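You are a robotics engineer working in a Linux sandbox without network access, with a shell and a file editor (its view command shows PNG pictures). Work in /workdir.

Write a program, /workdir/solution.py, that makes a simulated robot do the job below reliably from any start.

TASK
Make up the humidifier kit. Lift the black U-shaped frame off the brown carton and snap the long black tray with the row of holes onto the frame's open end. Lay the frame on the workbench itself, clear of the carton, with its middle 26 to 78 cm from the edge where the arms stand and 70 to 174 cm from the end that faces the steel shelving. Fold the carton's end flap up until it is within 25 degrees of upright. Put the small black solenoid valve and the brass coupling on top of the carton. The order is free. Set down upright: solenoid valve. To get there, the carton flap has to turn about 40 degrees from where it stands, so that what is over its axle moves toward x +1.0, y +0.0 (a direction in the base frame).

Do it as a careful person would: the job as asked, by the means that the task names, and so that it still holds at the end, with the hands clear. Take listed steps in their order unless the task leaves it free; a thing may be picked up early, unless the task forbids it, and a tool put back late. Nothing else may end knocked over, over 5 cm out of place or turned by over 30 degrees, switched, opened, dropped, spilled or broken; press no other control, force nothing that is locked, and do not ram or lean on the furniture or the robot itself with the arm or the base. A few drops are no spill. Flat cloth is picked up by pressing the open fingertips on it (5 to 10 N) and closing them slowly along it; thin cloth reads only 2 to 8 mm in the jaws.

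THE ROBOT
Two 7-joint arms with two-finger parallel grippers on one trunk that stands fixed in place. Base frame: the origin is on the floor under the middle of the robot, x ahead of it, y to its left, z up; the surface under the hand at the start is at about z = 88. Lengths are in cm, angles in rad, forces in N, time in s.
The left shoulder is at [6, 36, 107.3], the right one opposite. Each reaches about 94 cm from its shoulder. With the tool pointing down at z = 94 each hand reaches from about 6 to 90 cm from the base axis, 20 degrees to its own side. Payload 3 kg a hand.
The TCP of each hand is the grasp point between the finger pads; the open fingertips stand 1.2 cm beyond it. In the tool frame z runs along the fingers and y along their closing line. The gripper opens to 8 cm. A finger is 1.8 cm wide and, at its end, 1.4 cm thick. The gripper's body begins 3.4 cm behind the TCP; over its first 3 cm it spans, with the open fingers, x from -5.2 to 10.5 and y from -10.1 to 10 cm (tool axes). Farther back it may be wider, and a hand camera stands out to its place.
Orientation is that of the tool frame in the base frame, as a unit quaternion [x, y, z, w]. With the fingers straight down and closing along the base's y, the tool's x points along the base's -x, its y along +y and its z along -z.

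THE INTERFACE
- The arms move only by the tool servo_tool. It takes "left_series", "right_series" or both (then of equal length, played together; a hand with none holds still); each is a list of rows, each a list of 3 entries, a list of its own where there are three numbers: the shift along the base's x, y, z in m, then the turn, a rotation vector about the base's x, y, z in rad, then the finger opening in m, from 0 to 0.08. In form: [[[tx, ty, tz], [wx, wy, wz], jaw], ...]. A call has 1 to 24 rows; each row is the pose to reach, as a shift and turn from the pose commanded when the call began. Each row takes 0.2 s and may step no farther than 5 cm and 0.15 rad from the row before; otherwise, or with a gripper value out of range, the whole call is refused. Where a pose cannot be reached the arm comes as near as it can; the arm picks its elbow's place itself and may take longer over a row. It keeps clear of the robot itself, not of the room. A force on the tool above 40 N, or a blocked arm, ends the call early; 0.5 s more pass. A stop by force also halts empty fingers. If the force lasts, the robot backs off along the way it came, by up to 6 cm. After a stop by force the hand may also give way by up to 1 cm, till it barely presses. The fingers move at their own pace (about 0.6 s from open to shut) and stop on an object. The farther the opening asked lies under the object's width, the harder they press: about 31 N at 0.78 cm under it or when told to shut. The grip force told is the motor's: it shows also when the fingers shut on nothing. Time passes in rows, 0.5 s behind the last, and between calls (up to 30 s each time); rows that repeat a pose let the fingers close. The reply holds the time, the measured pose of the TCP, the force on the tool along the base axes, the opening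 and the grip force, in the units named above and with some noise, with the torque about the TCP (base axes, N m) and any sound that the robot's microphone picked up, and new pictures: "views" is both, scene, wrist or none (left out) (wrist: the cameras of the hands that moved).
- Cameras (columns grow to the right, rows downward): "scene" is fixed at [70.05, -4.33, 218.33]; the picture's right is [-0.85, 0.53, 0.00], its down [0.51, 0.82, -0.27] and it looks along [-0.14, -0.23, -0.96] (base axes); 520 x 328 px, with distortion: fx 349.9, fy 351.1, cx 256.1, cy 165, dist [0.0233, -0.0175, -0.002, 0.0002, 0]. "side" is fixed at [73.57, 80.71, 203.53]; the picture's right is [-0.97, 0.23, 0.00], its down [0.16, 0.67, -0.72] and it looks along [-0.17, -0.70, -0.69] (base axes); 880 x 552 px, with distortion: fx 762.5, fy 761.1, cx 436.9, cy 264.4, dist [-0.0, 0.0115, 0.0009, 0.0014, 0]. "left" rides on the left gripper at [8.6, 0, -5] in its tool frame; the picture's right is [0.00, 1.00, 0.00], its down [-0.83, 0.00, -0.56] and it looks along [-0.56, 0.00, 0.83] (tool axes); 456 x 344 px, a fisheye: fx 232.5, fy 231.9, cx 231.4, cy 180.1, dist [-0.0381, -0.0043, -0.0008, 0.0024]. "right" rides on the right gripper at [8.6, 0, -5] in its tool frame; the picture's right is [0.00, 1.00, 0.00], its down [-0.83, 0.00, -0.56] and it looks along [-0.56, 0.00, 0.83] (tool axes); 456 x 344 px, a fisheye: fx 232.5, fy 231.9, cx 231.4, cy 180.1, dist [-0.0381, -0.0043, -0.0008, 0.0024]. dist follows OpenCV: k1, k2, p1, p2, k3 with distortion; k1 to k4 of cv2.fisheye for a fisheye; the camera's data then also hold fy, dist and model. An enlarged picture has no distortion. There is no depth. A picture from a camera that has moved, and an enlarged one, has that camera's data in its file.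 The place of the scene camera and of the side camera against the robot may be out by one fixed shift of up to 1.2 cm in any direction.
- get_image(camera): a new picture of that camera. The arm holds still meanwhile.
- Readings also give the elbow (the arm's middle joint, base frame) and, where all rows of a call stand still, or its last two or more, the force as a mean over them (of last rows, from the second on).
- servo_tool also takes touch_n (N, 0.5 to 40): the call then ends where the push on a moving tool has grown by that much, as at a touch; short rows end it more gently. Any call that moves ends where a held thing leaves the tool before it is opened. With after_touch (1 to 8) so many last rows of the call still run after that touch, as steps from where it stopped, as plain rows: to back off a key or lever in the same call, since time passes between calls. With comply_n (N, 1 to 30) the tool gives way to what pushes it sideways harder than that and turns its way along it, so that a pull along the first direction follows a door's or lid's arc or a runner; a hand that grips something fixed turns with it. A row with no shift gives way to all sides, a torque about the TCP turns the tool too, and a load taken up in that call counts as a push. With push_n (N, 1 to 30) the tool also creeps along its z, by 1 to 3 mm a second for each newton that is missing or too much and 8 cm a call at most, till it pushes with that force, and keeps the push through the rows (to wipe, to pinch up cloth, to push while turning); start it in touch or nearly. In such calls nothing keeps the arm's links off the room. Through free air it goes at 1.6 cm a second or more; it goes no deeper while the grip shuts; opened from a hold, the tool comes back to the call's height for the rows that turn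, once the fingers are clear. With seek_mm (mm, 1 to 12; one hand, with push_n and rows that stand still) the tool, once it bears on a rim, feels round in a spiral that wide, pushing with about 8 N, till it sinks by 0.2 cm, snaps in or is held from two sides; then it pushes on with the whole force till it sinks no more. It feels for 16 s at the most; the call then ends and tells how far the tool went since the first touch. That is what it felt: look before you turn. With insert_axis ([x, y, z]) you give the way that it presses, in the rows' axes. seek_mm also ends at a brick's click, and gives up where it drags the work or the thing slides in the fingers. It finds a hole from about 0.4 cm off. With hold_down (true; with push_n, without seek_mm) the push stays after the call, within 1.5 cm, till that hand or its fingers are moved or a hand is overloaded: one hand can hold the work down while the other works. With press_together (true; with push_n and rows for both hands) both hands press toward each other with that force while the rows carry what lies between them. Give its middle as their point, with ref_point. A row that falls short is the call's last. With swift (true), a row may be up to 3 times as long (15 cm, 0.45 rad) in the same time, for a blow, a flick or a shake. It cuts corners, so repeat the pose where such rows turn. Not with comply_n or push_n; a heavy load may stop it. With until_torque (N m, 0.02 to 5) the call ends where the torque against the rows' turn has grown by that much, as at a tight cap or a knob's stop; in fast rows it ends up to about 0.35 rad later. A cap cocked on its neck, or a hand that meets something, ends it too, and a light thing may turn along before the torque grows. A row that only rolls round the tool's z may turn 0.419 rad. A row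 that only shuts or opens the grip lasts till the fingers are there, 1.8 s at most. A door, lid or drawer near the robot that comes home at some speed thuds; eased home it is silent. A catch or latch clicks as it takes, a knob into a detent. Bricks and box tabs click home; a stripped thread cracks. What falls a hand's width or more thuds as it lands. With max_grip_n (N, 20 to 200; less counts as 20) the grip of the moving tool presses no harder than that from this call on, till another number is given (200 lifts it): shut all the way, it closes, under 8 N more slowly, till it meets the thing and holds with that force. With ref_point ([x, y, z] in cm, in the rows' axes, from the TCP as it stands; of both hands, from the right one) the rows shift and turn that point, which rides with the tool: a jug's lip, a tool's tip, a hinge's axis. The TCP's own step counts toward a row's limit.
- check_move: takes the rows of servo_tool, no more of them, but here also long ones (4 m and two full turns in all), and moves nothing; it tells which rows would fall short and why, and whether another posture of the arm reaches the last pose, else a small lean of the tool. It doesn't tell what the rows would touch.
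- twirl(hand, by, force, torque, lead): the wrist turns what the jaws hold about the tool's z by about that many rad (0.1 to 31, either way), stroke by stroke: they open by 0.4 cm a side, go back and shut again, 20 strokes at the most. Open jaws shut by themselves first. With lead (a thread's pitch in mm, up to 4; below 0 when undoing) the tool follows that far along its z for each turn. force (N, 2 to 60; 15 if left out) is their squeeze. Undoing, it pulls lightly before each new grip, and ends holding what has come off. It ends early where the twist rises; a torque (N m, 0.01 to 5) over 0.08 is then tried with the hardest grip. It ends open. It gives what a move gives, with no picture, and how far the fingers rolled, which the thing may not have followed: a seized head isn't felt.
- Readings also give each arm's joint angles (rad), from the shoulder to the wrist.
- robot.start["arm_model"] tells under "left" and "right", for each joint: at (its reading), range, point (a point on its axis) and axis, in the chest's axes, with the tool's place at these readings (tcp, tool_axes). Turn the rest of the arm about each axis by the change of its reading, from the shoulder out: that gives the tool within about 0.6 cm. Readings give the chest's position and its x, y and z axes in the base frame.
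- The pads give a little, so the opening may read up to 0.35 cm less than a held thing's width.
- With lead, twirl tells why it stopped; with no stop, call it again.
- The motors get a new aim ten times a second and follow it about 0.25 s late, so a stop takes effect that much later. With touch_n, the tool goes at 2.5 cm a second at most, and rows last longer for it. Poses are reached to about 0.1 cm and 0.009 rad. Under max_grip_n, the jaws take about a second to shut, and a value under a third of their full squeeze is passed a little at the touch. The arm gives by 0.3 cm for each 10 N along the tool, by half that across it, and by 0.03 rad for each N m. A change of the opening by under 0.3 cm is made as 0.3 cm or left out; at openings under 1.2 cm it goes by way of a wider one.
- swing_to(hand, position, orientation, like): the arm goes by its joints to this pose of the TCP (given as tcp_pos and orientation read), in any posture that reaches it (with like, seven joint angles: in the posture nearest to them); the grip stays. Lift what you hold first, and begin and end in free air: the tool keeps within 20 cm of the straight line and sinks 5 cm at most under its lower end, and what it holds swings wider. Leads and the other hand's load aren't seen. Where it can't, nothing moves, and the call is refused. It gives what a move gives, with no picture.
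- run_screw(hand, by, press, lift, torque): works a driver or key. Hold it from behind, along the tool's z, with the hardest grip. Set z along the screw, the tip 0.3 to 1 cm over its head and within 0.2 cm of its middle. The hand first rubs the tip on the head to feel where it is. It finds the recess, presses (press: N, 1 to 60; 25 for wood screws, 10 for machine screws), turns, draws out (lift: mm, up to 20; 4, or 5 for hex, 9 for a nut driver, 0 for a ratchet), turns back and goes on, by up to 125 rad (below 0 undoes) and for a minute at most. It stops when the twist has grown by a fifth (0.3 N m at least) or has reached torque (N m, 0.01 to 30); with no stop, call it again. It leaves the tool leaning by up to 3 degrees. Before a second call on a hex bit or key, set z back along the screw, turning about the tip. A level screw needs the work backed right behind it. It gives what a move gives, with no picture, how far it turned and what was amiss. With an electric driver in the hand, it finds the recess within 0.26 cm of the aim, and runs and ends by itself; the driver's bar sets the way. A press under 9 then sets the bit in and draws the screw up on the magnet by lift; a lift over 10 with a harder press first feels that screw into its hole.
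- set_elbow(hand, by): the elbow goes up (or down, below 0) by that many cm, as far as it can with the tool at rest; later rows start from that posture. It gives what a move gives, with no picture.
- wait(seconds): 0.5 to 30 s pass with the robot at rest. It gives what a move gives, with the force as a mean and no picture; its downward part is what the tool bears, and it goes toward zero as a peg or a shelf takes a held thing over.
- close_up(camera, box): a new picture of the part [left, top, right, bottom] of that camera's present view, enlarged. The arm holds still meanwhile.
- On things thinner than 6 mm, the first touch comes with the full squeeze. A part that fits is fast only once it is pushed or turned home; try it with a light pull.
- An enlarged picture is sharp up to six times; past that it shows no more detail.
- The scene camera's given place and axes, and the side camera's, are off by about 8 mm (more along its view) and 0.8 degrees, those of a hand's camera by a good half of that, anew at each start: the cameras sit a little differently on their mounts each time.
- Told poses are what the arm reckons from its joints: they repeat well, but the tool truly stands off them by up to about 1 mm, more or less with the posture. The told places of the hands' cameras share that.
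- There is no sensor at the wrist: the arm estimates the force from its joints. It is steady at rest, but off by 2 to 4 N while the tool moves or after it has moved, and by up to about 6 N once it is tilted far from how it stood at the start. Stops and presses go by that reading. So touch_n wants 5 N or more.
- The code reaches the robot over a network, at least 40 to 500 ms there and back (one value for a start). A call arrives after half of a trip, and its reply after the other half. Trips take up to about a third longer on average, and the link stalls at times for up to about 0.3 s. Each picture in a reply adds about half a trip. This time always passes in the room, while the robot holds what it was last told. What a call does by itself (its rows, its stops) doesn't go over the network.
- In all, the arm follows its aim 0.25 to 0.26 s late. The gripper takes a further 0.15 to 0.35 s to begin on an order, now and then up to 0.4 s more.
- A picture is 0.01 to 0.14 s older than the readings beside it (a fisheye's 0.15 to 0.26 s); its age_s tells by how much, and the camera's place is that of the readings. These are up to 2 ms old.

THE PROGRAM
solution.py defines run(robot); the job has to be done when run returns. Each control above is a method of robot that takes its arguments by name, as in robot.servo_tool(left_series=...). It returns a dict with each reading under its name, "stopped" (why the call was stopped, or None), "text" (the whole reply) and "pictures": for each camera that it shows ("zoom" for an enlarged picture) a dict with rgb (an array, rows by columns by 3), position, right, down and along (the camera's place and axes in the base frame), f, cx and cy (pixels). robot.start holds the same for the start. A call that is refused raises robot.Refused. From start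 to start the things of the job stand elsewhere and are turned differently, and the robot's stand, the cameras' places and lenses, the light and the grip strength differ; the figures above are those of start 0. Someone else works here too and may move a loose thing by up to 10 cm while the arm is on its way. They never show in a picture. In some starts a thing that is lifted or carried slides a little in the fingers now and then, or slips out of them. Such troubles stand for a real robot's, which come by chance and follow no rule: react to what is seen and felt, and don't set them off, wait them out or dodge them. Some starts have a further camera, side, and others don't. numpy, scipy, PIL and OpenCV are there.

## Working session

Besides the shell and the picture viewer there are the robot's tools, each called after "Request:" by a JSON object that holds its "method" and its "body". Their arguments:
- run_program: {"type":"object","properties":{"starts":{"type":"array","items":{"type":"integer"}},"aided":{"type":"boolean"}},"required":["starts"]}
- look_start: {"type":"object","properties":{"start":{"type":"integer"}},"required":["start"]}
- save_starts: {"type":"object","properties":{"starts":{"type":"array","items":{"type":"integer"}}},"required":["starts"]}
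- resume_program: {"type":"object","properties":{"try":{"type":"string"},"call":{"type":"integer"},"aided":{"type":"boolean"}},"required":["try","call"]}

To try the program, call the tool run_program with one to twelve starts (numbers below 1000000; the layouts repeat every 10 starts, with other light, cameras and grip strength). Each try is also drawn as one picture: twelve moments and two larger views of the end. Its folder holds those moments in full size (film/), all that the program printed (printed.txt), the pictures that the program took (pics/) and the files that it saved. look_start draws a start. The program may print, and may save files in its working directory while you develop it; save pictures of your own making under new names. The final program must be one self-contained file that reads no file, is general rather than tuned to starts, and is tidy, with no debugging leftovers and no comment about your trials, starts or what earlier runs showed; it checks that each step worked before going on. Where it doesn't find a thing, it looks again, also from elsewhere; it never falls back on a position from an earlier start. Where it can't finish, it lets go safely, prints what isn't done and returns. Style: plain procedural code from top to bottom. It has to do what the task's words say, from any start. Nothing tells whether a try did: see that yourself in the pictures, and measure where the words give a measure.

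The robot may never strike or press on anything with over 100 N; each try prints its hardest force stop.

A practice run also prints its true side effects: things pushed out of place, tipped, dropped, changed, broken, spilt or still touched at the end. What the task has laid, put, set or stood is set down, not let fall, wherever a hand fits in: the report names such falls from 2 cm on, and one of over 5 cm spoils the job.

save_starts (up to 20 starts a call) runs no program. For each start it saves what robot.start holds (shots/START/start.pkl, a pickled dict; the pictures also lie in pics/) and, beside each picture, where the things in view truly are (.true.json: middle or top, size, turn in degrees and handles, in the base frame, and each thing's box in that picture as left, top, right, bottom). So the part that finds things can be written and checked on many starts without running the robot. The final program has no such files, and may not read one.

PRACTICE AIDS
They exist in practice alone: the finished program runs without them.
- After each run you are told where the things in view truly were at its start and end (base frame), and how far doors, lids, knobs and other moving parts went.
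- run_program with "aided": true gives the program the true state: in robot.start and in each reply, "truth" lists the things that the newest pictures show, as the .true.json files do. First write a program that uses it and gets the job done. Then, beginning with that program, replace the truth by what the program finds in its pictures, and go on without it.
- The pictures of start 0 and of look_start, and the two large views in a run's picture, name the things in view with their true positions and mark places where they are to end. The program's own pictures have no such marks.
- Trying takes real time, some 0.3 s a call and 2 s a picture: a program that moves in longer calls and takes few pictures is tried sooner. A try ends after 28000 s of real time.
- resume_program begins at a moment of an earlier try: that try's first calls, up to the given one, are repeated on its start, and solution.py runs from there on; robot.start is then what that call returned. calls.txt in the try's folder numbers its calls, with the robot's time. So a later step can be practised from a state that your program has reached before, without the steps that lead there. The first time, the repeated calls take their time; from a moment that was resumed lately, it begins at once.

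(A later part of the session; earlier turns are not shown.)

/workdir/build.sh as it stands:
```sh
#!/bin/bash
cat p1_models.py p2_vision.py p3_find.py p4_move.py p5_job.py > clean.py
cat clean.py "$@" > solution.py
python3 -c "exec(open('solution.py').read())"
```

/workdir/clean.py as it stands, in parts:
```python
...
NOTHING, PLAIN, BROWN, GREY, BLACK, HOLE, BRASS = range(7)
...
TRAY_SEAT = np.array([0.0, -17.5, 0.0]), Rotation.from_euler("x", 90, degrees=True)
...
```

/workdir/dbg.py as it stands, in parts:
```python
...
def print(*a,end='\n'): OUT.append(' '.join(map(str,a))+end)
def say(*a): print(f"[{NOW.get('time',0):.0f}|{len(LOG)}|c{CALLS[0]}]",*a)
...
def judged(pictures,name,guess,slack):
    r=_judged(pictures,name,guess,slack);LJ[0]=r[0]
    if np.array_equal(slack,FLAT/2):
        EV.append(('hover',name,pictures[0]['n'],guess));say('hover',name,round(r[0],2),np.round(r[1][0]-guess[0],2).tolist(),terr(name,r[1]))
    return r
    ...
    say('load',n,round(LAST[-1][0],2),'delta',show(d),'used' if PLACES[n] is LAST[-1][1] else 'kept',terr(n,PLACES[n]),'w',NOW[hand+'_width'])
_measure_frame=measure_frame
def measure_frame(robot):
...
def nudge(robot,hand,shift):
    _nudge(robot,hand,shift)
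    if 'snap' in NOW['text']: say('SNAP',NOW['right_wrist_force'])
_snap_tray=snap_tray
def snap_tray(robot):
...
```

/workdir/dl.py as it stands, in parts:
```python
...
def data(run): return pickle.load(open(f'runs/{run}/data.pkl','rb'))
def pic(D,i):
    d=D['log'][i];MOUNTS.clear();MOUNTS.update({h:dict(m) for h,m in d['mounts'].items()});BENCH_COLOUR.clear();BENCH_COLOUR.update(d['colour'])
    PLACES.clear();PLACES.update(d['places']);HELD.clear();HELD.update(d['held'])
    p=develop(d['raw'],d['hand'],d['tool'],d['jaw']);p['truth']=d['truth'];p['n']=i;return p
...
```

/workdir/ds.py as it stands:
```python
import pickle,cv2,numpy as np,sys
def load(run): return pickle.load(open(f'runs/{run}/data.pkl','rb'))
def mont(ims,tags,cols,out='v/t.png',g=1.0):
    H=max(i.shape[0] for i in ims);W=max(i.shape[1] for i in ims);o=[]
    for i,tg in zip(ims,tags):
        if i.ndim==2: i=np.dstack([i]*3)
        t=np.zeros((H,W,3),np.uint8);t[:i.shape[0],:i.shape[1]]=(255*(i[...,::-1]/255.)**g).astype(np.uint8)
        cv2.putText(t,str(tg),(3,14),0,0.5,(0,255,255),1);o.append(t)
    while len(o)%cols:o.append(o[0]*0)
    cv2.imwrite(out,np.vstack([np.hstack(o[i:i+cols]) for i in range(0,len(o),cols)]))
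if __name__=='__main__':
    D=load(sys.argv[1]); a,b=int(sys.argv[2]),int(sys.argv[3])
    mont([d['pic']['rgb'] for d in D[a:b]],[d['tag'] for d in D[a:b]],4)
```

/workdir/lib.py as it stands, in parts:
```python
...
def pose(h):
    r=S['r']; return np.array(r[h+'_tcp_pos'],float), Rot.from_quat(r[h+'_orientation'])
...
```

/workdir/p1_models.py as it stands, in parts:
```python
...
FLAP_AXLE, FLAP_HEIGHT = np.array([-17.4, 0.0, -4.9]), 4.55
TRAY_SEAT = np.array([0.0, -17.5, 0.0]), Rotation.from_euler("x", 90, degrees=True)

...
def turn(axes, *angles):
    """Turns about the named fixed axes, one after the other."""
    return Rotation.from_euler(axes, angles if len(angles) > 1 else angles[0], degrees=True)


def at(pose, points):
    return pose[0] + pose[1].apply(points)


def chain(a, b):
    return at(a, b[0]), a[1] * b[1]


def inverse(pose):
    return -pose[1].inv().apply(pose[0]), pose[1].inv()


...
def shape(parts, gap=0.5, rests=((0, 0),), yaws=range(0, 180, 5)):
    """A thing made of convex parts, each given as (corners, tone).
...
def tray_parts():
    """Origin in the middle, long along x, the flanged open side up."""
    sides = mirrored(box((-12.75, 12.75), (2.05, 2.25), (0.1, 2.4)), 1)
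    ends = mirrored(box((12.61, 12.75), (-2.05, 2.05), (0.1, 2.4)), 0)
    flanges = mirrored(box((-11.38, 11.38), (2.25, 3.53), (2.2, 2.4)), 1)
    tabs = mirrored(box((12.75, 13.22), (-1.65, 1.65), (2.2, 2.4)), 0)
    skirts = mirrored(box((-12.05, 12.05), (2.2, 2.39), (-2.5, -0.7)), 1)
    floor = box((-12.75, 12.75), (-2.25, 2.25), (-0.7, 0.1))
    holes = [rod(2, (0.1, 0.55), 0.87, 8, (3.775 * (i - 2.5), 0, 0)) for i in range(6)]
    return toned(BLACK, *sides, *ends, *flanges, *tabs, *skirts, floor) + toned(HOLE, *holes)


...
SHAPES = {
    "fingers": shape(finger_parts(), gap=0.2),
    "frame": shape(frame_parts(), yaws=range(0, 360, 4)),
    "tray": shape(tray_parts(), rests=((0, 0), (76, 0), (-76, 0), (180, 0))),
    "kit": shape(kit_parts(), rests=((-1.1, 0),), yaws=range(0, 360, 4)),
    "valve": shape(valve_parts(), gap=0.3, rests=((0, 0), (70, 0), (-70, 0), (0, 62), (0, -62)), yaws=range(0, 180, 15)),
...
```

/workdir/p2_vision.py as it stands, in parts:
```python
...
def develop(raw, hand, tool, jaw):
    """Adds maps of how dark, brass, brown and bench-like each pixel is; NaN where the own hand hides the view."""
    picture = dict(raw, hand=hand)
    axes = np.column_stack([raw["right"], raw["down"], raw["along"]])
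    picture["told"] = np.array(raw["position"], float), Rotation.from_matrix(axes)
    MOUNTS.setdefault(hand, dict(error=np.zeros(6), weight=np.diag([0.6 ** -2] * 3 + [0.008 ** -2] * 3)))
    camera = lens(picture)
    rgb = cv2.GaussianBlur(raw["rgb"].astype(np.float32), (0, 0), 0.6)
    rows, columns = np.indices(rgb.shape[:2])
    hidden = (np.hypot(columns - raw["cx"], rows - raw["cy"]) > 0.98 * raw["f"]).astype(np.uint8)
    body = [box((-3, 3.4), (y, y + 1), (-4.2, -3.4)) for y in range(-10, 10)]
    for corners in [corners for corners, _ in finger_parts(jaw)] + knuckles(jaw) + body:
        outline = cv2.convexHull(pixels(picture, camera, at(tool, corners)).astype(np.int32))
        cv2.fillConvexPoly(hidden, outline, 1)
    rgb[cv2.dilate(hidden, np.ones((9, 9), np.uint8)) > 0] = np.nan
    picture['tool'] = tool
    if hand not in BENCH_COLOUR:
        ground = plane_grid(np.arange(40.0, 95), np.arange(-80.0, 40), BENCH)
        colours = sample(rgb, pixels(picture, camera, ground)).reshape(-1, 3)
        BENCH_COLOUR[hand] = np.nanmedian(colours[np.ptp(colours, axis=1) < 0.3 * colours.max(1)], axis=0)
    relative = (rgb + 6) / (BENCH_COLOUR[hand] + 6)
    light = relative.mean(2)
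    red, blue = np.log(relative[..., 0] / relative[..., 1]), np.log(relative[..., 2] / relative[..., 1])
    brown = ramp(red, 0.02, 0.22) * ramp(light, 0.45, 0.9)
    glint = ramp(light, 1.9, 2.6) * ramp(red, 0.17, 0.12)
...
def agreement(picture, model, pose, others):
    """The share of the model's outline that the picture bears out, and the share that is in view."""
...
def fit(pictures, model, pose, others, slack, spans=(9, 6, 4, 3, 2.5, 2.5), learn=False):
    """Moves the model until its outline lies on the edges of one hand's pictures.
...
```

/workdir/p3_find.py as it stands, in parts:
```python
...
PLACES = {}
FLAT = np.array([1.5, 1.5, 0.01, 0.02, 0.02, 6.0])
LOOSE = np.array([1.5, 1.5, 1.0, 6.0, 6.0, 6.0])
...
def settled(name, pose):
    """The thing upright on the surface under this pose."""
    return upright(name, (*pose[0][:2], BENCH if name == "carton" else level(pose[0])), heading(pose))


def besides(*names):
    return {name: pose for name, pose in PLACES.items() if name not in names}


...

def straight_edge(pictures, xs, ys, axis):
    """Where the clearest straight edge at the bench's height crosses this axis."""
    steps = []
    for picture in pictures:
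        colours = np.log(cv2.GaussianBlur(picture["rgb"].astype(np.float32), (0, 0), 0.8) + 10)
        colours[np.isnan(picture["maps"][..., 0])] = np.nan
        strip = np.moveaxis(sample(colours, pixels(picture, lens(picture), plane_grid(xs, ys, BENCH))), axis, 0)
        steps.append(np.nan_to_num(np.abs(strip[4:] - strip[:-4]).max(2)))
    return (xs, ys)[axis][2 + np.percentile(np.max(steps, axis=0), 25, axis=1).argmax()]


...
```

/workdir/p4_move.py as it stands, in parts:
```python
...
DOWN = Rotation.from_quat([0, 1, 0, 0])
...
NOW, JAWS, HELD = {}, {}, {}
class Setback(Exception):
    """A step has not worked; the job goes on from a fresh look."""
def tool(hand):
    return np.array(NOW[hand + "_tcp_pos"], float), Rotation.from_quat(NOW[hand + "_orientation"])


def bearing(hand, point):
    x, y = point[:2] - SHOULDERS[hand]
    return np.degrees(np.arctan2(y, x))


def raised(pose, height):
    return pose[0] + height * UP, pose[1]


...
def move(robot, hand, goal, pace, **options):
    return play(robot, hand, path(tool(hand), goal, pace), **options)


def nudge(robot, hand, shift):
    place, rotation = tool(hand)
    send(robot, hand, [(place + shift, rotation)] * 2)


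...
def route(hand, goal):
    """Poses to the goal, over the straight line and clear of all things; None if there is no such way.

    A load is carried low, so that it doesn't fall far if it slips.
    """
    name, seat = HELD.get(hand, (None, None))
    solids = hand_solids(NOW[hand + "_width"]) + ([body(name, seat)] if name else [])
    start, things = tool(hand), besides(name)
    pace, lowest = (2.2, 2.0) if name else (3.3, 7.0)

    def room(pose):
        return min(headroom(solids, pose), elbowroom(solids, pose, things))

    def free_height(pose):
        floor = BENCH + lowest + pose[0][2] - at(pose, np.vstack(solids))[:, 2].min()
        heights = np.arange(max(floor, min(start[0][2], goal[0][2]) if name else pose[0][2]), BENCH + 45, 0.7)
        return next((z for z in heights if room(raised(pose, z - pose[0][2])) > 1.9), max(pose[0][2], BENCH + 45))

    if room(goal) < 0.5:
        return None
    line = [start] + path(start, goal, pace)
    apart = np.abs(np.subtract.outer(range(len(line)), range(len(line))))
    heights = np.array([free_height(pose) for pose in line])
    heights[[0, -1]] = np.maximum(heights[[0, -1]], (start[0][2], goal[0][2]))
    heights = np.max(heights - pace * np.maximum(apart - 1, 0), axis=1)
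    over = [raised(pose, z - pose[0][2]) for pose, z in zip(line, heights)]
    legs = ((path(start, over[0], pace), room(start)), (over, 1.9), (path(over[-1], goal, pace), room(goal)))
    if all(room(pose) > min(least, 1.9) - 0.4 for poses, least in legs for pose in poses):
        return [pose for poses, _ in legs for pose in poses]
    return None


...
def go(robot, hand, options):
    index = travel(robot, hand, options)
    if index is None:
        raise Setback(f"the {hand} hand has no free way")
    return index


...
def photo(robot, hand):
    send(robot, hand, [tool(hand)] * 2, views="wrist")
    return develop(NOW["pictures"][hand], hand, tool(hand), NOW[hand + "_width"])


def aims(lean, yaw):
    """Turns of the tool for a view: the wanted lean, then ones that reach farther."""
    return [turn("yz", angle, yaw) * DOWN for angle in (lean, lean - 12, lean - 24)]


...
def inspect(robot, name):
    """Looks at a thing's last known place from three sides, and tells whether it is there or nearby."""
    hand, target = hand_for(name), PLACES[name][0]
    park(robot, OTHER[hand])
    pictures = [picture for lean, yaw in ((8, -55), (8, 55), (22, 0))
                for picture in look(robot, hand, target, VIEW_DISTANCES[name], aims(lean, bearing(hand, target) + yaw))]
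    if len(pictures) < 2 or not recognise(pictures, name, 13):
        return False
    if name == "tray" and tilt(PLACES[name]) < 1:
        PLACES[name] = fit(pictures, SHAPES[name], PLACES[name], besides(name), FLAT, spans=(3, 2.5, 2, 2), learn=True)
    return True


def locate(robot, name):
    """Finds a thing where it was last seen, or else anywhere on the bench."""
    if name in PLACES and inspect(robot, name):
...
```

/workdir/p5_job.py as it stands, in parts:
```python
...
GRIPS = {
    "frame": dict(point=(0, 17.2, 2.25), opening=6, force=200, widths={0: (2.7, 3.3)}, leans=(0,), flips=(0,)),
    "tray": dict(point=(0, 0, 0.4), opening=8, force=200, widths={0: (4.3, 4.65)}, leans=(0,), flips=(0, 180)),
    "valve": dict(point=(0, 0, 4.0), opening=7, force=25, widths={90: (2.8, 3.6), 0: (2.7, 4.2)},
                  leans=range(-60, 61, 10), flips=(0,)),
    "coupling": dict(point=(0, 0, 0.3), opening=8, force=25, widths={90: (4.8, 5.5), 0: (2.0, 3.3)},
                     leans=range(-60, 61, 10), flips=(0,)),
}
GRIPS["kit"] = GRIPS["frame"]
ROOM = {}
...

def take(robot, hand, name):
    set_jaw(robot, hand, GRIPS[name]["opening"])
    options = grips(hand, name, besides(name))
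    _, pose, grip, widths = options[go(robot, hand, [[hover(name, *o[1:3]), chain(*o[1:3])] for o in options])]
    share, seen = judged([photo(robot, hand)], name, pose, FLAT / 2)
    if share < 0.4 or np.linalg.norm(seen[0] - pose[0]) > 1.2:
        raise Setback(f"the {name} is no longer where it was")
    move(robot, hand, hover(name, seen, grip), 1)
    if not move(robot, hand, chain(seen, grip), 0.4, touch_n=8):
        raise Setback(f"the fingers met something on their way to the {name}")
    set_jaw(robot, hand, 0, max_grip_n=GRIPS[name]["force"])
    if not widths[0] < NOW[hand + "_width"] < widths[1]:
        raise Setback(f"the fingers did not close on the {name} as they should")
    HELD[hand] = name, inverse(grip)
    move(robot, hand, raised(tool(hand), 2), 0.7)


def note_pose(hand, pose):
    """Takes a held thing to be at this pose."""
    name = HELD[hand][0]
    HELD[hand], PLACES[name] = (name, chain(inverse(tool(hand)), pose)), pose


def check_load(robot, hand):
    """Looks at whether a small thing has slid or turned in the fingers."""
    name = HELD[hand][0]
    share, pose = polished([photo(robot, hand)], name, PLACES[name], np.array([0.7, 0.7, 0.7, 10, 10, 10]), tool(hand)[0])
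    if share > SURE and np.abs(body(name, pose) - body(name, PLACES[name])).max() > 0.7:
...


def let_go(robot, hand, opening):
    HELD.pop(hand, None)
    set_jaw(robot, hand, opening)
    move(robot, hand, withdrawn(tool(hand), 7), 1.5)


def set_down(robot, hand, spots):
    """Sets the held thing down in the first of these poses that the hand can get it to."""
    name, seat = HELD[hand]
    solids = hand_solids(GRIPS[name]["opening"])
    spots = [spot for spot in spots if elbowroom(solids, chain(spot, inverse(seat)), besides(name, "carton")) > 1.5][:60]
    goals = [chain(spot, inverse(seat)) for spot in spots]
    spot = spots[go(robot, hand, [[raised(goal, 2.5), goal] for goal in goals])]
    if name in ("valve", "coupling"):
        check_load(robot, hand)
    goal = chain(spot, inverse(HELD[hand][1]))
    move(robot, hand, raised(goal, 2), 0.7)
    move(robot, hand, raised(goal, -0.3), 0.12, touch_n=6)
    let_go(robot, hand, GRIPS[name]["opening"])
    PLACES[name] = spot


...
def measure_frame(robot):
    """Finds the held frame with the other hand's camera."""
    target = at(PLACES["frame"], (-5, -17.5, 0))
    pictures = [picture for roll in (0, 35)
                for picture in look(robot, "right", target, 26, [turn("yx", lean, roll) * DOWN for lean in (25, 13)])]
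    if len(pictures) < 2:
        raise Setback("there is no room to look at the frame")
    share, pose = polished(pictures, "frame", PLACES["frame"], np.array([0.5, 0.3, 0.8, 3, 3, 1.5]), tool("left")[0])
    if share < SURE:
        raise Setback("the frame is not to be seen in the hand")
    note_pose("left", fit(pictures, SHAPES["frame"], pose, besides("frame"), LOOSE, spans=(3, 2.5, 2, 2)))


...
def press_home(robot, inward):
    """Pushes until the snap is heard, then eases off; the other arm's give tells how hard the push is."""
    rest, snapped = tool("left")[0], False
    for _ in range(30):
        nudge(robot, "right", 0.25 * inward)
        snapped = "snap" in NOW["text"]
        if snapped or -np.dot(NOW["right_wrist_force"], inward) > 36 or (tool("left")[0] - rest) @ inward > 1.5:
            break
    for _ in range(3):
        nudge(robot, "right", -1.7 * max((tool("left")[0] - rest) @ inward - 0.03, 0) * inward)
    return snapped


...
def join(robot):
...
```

```bash
cd /workdir && python3 - <<'EOF'
import re
def sub(f,a,b,n=1):
    s=open(f).read(); assert s.count(a)>=1,(f,a); open(f,'w').write(s.replace(a,b) if n==0 else s.replace(a,b,n))
sub('p2_vision.py',"    picture['tool'] = tool\n","")
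sub('p2_vision.py',"picture = dict(raw, hand=hand)","picture = dict(raw, hand=hand, tool=tool)")
sub('p4_move.py',"pace, lowest = (2.2, 2.0) if name else (3.3, 7.0)","pace, lowest, margin = (2.2, 3.2, 3.0) if name else (3.3, 7.0, 1.9)")
sub('p4_move.py',"z - pose[0][2])) > 1.9), max","z - pose[0][2])) > margin), max")
sub('p4_move.py',"(over, 1.9), (path","(over, margin), (path")
sub('p4_move.py',"min(least, 1.9) - 0.4","min(least, margin) - 0.6")
sub('p4_move.py','''def aims(lean, yaw):
    """Turns of the tool for a view: the wanted lean, then ones that reach farther."""
    return [turn("yz", angle, yaw) * DOWN for angle in (lean, lean - 12, lean - 24)]''','''def aims(lean, yaw, aside=0):
    """Turns of the tool for a view: the wanted one, then ones that reach farther."""
    return [turn("yz", lean - 12 * k, yaw + aside * (1 - 0.2 * k)) * DOWN for k in range(4)]''')
sub('p4_move.py','''for lean, yaw in ((8, -55), (8, 55), (22, 0))''','''for lean, aside in ((8, -55), (8, 55), (22, 0))''')
sub('p4_move.py','''aims(lean, bearing(hand, target) + yaw))]''','''aims(lean, bearing(hand, target), aside))]''')
s=open('p5_job.py').read()
s=re.sub(r'def check_load.*?\n\n\ndef let_go','def let_go',s,flags=re.S)
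s=re.sub(r'def note_pose.*?\n\n\ndef let_go','def let_go',s,flags=re.S)
open('p5_job.py','w').write(s)
sub('p5_job.py','''    spot = spots[go(robot, hand, [[raised(goal, 2.5), goal] for goal in goals])]
    if name in ("valve", "coupling"):
        check_load(robot, hand)
    goal = chain(spot, inverse(HELD[hand][1]))
    move(robot, hand, raised(goal, 2), 0.7)
    move(robot, hand, raised(goal, -0.3), 0.12, touch_n=6)
    let_go(robot, hand, GRIPS[name]["opening"])
    PLACES[name] = spot
''','''    chosen = go(robot, hand, [[raised(goal, 3.2), goal] for goal in goals])
    move(robot, hand, raised(goals[chosen], -0.3), 0.15, touch_n=6)
    PLACES[name] = spots[chosen]
    let_go(robot, hand, GRIPS[name]["opening"])
''')
sub('p5_job.py','''    note_pose("left", fit(pictures, SHAPES["frame"], pose, besides("frame"), LOOSE, spans=(3, 2.5, 2, 2)))
''','''    PLACES["frame"] = fit(pictures, SHAPES["frame"], pose, besides("frame"), LOOSE, spans=(3, 2.5, 2, 2))
    HELD["left"] = "frame", chain(inverse(tool("left")), PLACES["frame"])
''')
sub('p5_job.py','''    share, seen = judged([photo(robot, hand)], name, pose, FLAT / 2)
    if share < 0.4 or np.linalg.norm(seen[0] - pose[0]) > 1.2:
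        raise Setback(f"the {name} is no longer where it was")
''','''    seen = still_there(photo(robot, hand), name, pose)
''')
sub('p5_job.py','''def take(robot, hand, name):''','''def still_there(picture, name, pose):
    """The thing's pose as seen just before the grip. A row of holes looks alike when shifted, so that is tried too."""
    share, seen = judged([picture], name, pose, FLAT / 2)
    shifts = HOLE_PITCH * np.array([-2, -1, 1, 2]) if name == "tray" else []
    rivals = [judged([picture], name, (at(pose, (shift, 0, 0)), pose[1]), FLAT)[0] for shift in shifts]
    if share < max([GRIPS[name]["share"]] + rivals) or np.linalg.norm(seen[0] - pose[0]) > 1.2:
        raise Setback(f"the {name} is no longer where it was")
    return seen


def take(robot, hand, name):''')
sub('p5_job.py','''    "frame": dict(point=(0, 17.2, 2.25), opening=6, force=200, widths={0: (2.7, 3.3)}, leans=(0,), flips=(0,)),
    "tray": dict(point=(0, 0, 0.4), opening=8, force=200, widths={0: (4.3, 4.65)}, leans=(0,), flips=(0, 180)),
    "valve": dict(point=(0, 0, 4.0), opening=7, force=25, widths={90: (2.8, 3.6), 0: (2.7, 4.2)},
                  leans=range(-60, 61, 10), flips=(0,)),
    "coupling": dict(point=(0, 0, 0.3), opening=8, force=25, widths={90: (4.8, 5.5), 0: (2.0, 3.3)},
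                     leans=range(-60, 61, 10), flips=(0,)),''','''    "frame": dict(point=(0, 17.2, 2.25), opening=6, force=200, widths={0: (2.7, 3.3)},
                  leans=(0,), flips=(0,), share=0.3),
    "tray": dict(point=(0, 0, 0.4), opening=8, force=200, widths={0: (4.3, 4.65)},
                 leans=(0,), flips=(0, 180), share=0.38),
    "valve": dict(point=(0, 0, 4.0), opening=7, force=25, widths={90: (2.8, 3.6), 0: (2.7, 4.2)},
                  leans=range(-60, 61, 10), flips=(0,), share=0.4),
    "coupling": dict(point=(0, 0, 0.3), opening=8, force=25, widths={90: (4.8, 5.5), 0: (2.0, 3.3)},
                     leans=range(-60, 61, 10), flips=(0,), share=0.45),''')
sub('p5_job.py','''    move(robot, hand, raised(tool(hand), 2), 0.7)
''','''    move(robot, hand, raised(tool(hand), 3.2), 0.7)
''')
sub('p5_job.py','''        nudge(robot, "right", -1.7 * max((tool("left")[0] - rest) @ inward - 0.03, 0) * inward)
''','''        nudge(robot, "right", -1.7 * max((tool("left")[0] - rest) @ inward - 0.03, 0) * inward)
        snapped = snapped or "snap" in NOW["text"]
''')
sub('p1_models.py','(3.775 * (i - 2.5), 0, 0)','(HOLE_PITCH * (i - 2.5), 0, 0)')
sub('p1_models.py','TRAY_SEAT = np','HOLE_PITCH = 3.775\nTRAY_SEAT = np')
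s=open('dbg.py').read()
s=re.sub(r'_check_load=check_load.*?_measure_frame=','_measure_frame=',s,flags=re.S)
s=s.replace("""    if 'snap' in NOW['text']: say('SNAP',NOW['right_wrist_force'])
""","""    TRACE.append(f"{-NOW['right_wrist_force'][1]:.0f}/{NOW['left_tcp_pos'][1]-NOW['right_tcp_pos'][1]:.2f}"+('S' if 'snap' in NOW['text'] else ''))
TRACE=[]
_press_home=press_home
def press_home(robot,inward):
    TRACE.clear()
    try: return _press_home(robot,inward)
    finally: say('press',' '.join(TRACE[5:]))
""")
open('dbg.py','w').write(s)
EOF
./build.sh dbg.py; cat dl.py; cat t18.py
```

```text
import sys,pickle,time
exec(open('clean.py').read())
from ds import mont
NAMES={'frame':'new pad frame','kit':'new pad frame','tray':'clean distribution tray','valve':'solenoid valve','coupling':'brass coupling','carton':'water panel carton'}
def data(run): return pickle.load(open(f'runs/{run}/data.pkl','rb'))
def pic(D,i):
    d=D['log'][i];MOUNTS.clear();MOUNTS.update({h:dict(m) for h,m in d['mounts'].items()});BENCH_COLOUR.clear();BENCH_COLOUR.update(d['colour'])
    PLACES.clear();PLACES.update(d['places']);HELD.clear();HELD.update(d['held'])
    p=develop(d['raw'],d['hand'],d['tool'],d['jaw']);p['truth']=d['truth'];p['n']=i;return p
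def draw(p,things,k=2,crop=None,g=0.7):
    im=(255*(p['rgb']/255.)**g).astype(np.uint8)
    im[np.isnan(p['maps'][...,0])]//=np.array([1,2,2],np.uint8)
    im=cv2.resize(im,None,fx=k,fy=k,interpolation=cv2.INTER_CUBIC)
    cam=lens(p)
    for n,ps in things.items():
        m=outline(p,cam,SHAPES[n],ps,{a:b for a,b in things.items() if a!=n})
        for (u,v),t in zip(pixels(p,cam,m[0]),m[2]):
            cv2.circle(im,(int(((u+.5)*k-.5)*8),int(((v+.5)*k-.5)*8)),6,[(0,255,0),(255,0,0),(0,255,255)][t],-1,shift=3)
    if crop is not None:
        u,v=(pixels(p,cam,np.array(crop[0],float))*k).astype(int);h=crop[1]
        im=cv2.copyMakeBorder(im,h,h,h,h,0)[v:v+2*h,u:u+2*h]
    return im
def show(ps): return np.round(ps[0],2).tolist(),np.round(ps[1].as_euler('xyz',degrees=True),2).tolist()
if __name__=='__main__':
    D=data(sys.argv[1]);ids=[int(a) for a in sys.argv[3:]]
    ims=[]
    for i in ids:
        p=pic(D,i);ims.append(draw(p,dict(PLACES),k=1))
    mont(ims,ids,int(sys.argv[2]))
from dl import *
rng=np.random.default_rng(0)
for r in ('016_start24','016_start15','016_start26','015_start12'):
    D=data(r);seen=set()
    for e in D['ev']:
        if e[0]=='hover' and e[1] not in seen:
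            p=pic(D,e[2]);t=judged([p],e[1],e[3],FLAT/2)[0]
            if t<.2: continue
            seen.add(e[1]);o=[]
            for k in range(40):
                a=rng.uniform(0,6.28);d=rng.uniform(2,10);g=(e[3][0]+[d*np.cos(a),d*np.sin(a),0],e[3][1])
                s,f=judged([p],e[1],g,FLAT/2)
                if np.linalg.norm(f[0]-g[0])<1.2:o.append((round(float(s),2),np.round(g[0]-e[3][0],1)[:2].tolist()))
            print(r,e[1],round(t,2),sorted(o)[::-1][:3])
```

```bash
cd /workdir && cat > t19.py <<'EOF'
from dl import *
for r in ('016_start24','016_start15','016_start26','015_start12','015_start13','016_start13'):
    D=data(r)
    for e in D['ev']:
        if e[0]=='hover' and e[1]=='tray':
            p=pic(D,e[2]);pose=e[3]
            print(r,'hover',round(judged([p],'tray',pose,FLAT/2)[0],2),[round(float(judged([p],'tray',(at(pose,(s*HOLE_PITCH,0,0)),pose[1]),FLAT)[0]),2) for s in (-2,-1,1,2)])
    done=set()
    for e in D['ev']:
        if e[0]=='recognise' and e[1] in('kit','frame') and e[2]==13 and e[1] not in done:
            done.add(e[1])
            ps=[pic(D,i) for i in e[3]];PLACES.clear();PLACES.update(e[5])
            s,pose=judged(ps,e[1],settled(e[1],PLACES[e[1]]),FLAT)
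            o=dict(besides(e[1]),frame=pose)
            k=judged(ps,'kit',pose,FLAT)[0] if e[1]=='frame' else None
            PLACES.pop(e[1]);f=judged(ps,'frame',pose,FLAT)[0]
            ts=shape([(c,min(t,BLACK)) for c,t in tray_parts()])
            print(r,e[1],round(s,2),'as frame',round(f,2),[np.round(agreement(p,ts,chain(pose,TRAY_SEAT),o),2).tolist() for p in ps],[np.round(agreement(p,SHAPES['tray'],chain(pose,TRAY_SEAT),o),2).tolist()[0] for p in ps])
EOF
python3 t19.py
```

```text
016_start24 hover 0.64 [0.39, 0.48, 0.4, 0.35]
016_start24 frame 0.83 as frame 0.83 [[0.03, 1.0], [0.08, 1.0], [0.03, 1.0]] [0.03, 0.08, 0.03]
016_start15 hover 0.62 [0.48, 0.52, 0.45, 0.39]
016_start15 hover 0.59 [0.43, 0.48, 0.42, 0.35]
016_start15 frame 0.76 as frame 0.76 [[0.02, 1.0], [0.06, 1.0], [0.08, 1.0]] [0.02, 0.06, 0.08]
016_start15 kit 0.68 as frame 0.65 [[0.71, 1.0], [0.54, 0.85], [0.76, 1.0]] [0.71, 0.54, 0.76]
016_start26 hover 0.51 [0.42, 0.51, 0.46, 0.39]
016_start26 frame 0.87 as frame 0.87 [[0.02, 1.0], [0.07, 1.0], [0.02, 1.0]] [0.02, 0.07, 0.02]
016_start26 kit 0.75 as frame 0.67 [[0.73, 1.0], [0.81, 1.0]] [0.73, 0.81]
015_start12 hover 0.61 [0.4, 0.45, 0.41, 0.35]
015_start12 frame 0.89 as frame 0.89 [[0.02, 1.0], [0.05, 1.0], [0.04, 1.0]] [0.02, 0.05, 0.04]
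015_start12 kit 0.78 as frame 0.71 [[0.77, 1.0], [0.81, 0.98]] [0.77, 0.81]
015_start13 hover 0.57 [0.42, 0.49, 0.45, 0.41]
015_start13 frame 0.82 as frame 0.82 [[0.02, 1.0], [0.05, 1.0], [0.02, 1.0]] [0.02, 0.05, 0.02]
015_start13 kit 0.71 as frame 0.65 [[0.71, 1.0], [0.75, 1.0]] [0.71, 0.75]
016_start13 hover 0.6 [0.46, 0.52, 0.47, 0.43]
016_start13 frame 0.81 as frame 0.81 [[0.02, 1.0], [0.05, 1.0], [0.02, 1.0]] [0.02, 0.05, 0.02]
016_start13 kit 0.7 as frame 0.63 [[0.72, 1.0], [0.71, 0.98]] [0.72, 0.71]
```

```bash
cd /workdir && python3 - <<'EOF'
def sub(f,a,b,n=1):
    s=open(f).read(); assert s.count(a)>=1,(f,a); open(f,'w').write(s.replace(a,b,n))
sub('p5_job.py','(shift, 0, 0)), pose[1]), FLAT)[0] for shift','(shift, 0, 0)), pose[1]), FLAT)[0] - 0.04 for shift')
sub('p4_move.py','''spans=(3, 2.5, 2, 2), learn=True)
    return True
''','''spans=(3, 2.5, 2, 2), learn=True)
    if name == "kit" and not tray_seated(pictures, PLACES["kit"]):
        PLACES["frame"] = PLACES.pop("kit")
        raise Setback("the tray has come off the frame")
    return True
''')
sub('p3_find.py','''def straight_edge(''','''def tray_seated(pictures, frame):
    return any(agreement(picture, SHAPES["tray"], chain(frame, TRAY_SEAT), {"frame": frame})[0] > 0.35 for picture in pictures)


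def straight_edge(''')
EOF
./build.sh dbg.py
```

```text
(no output)
```

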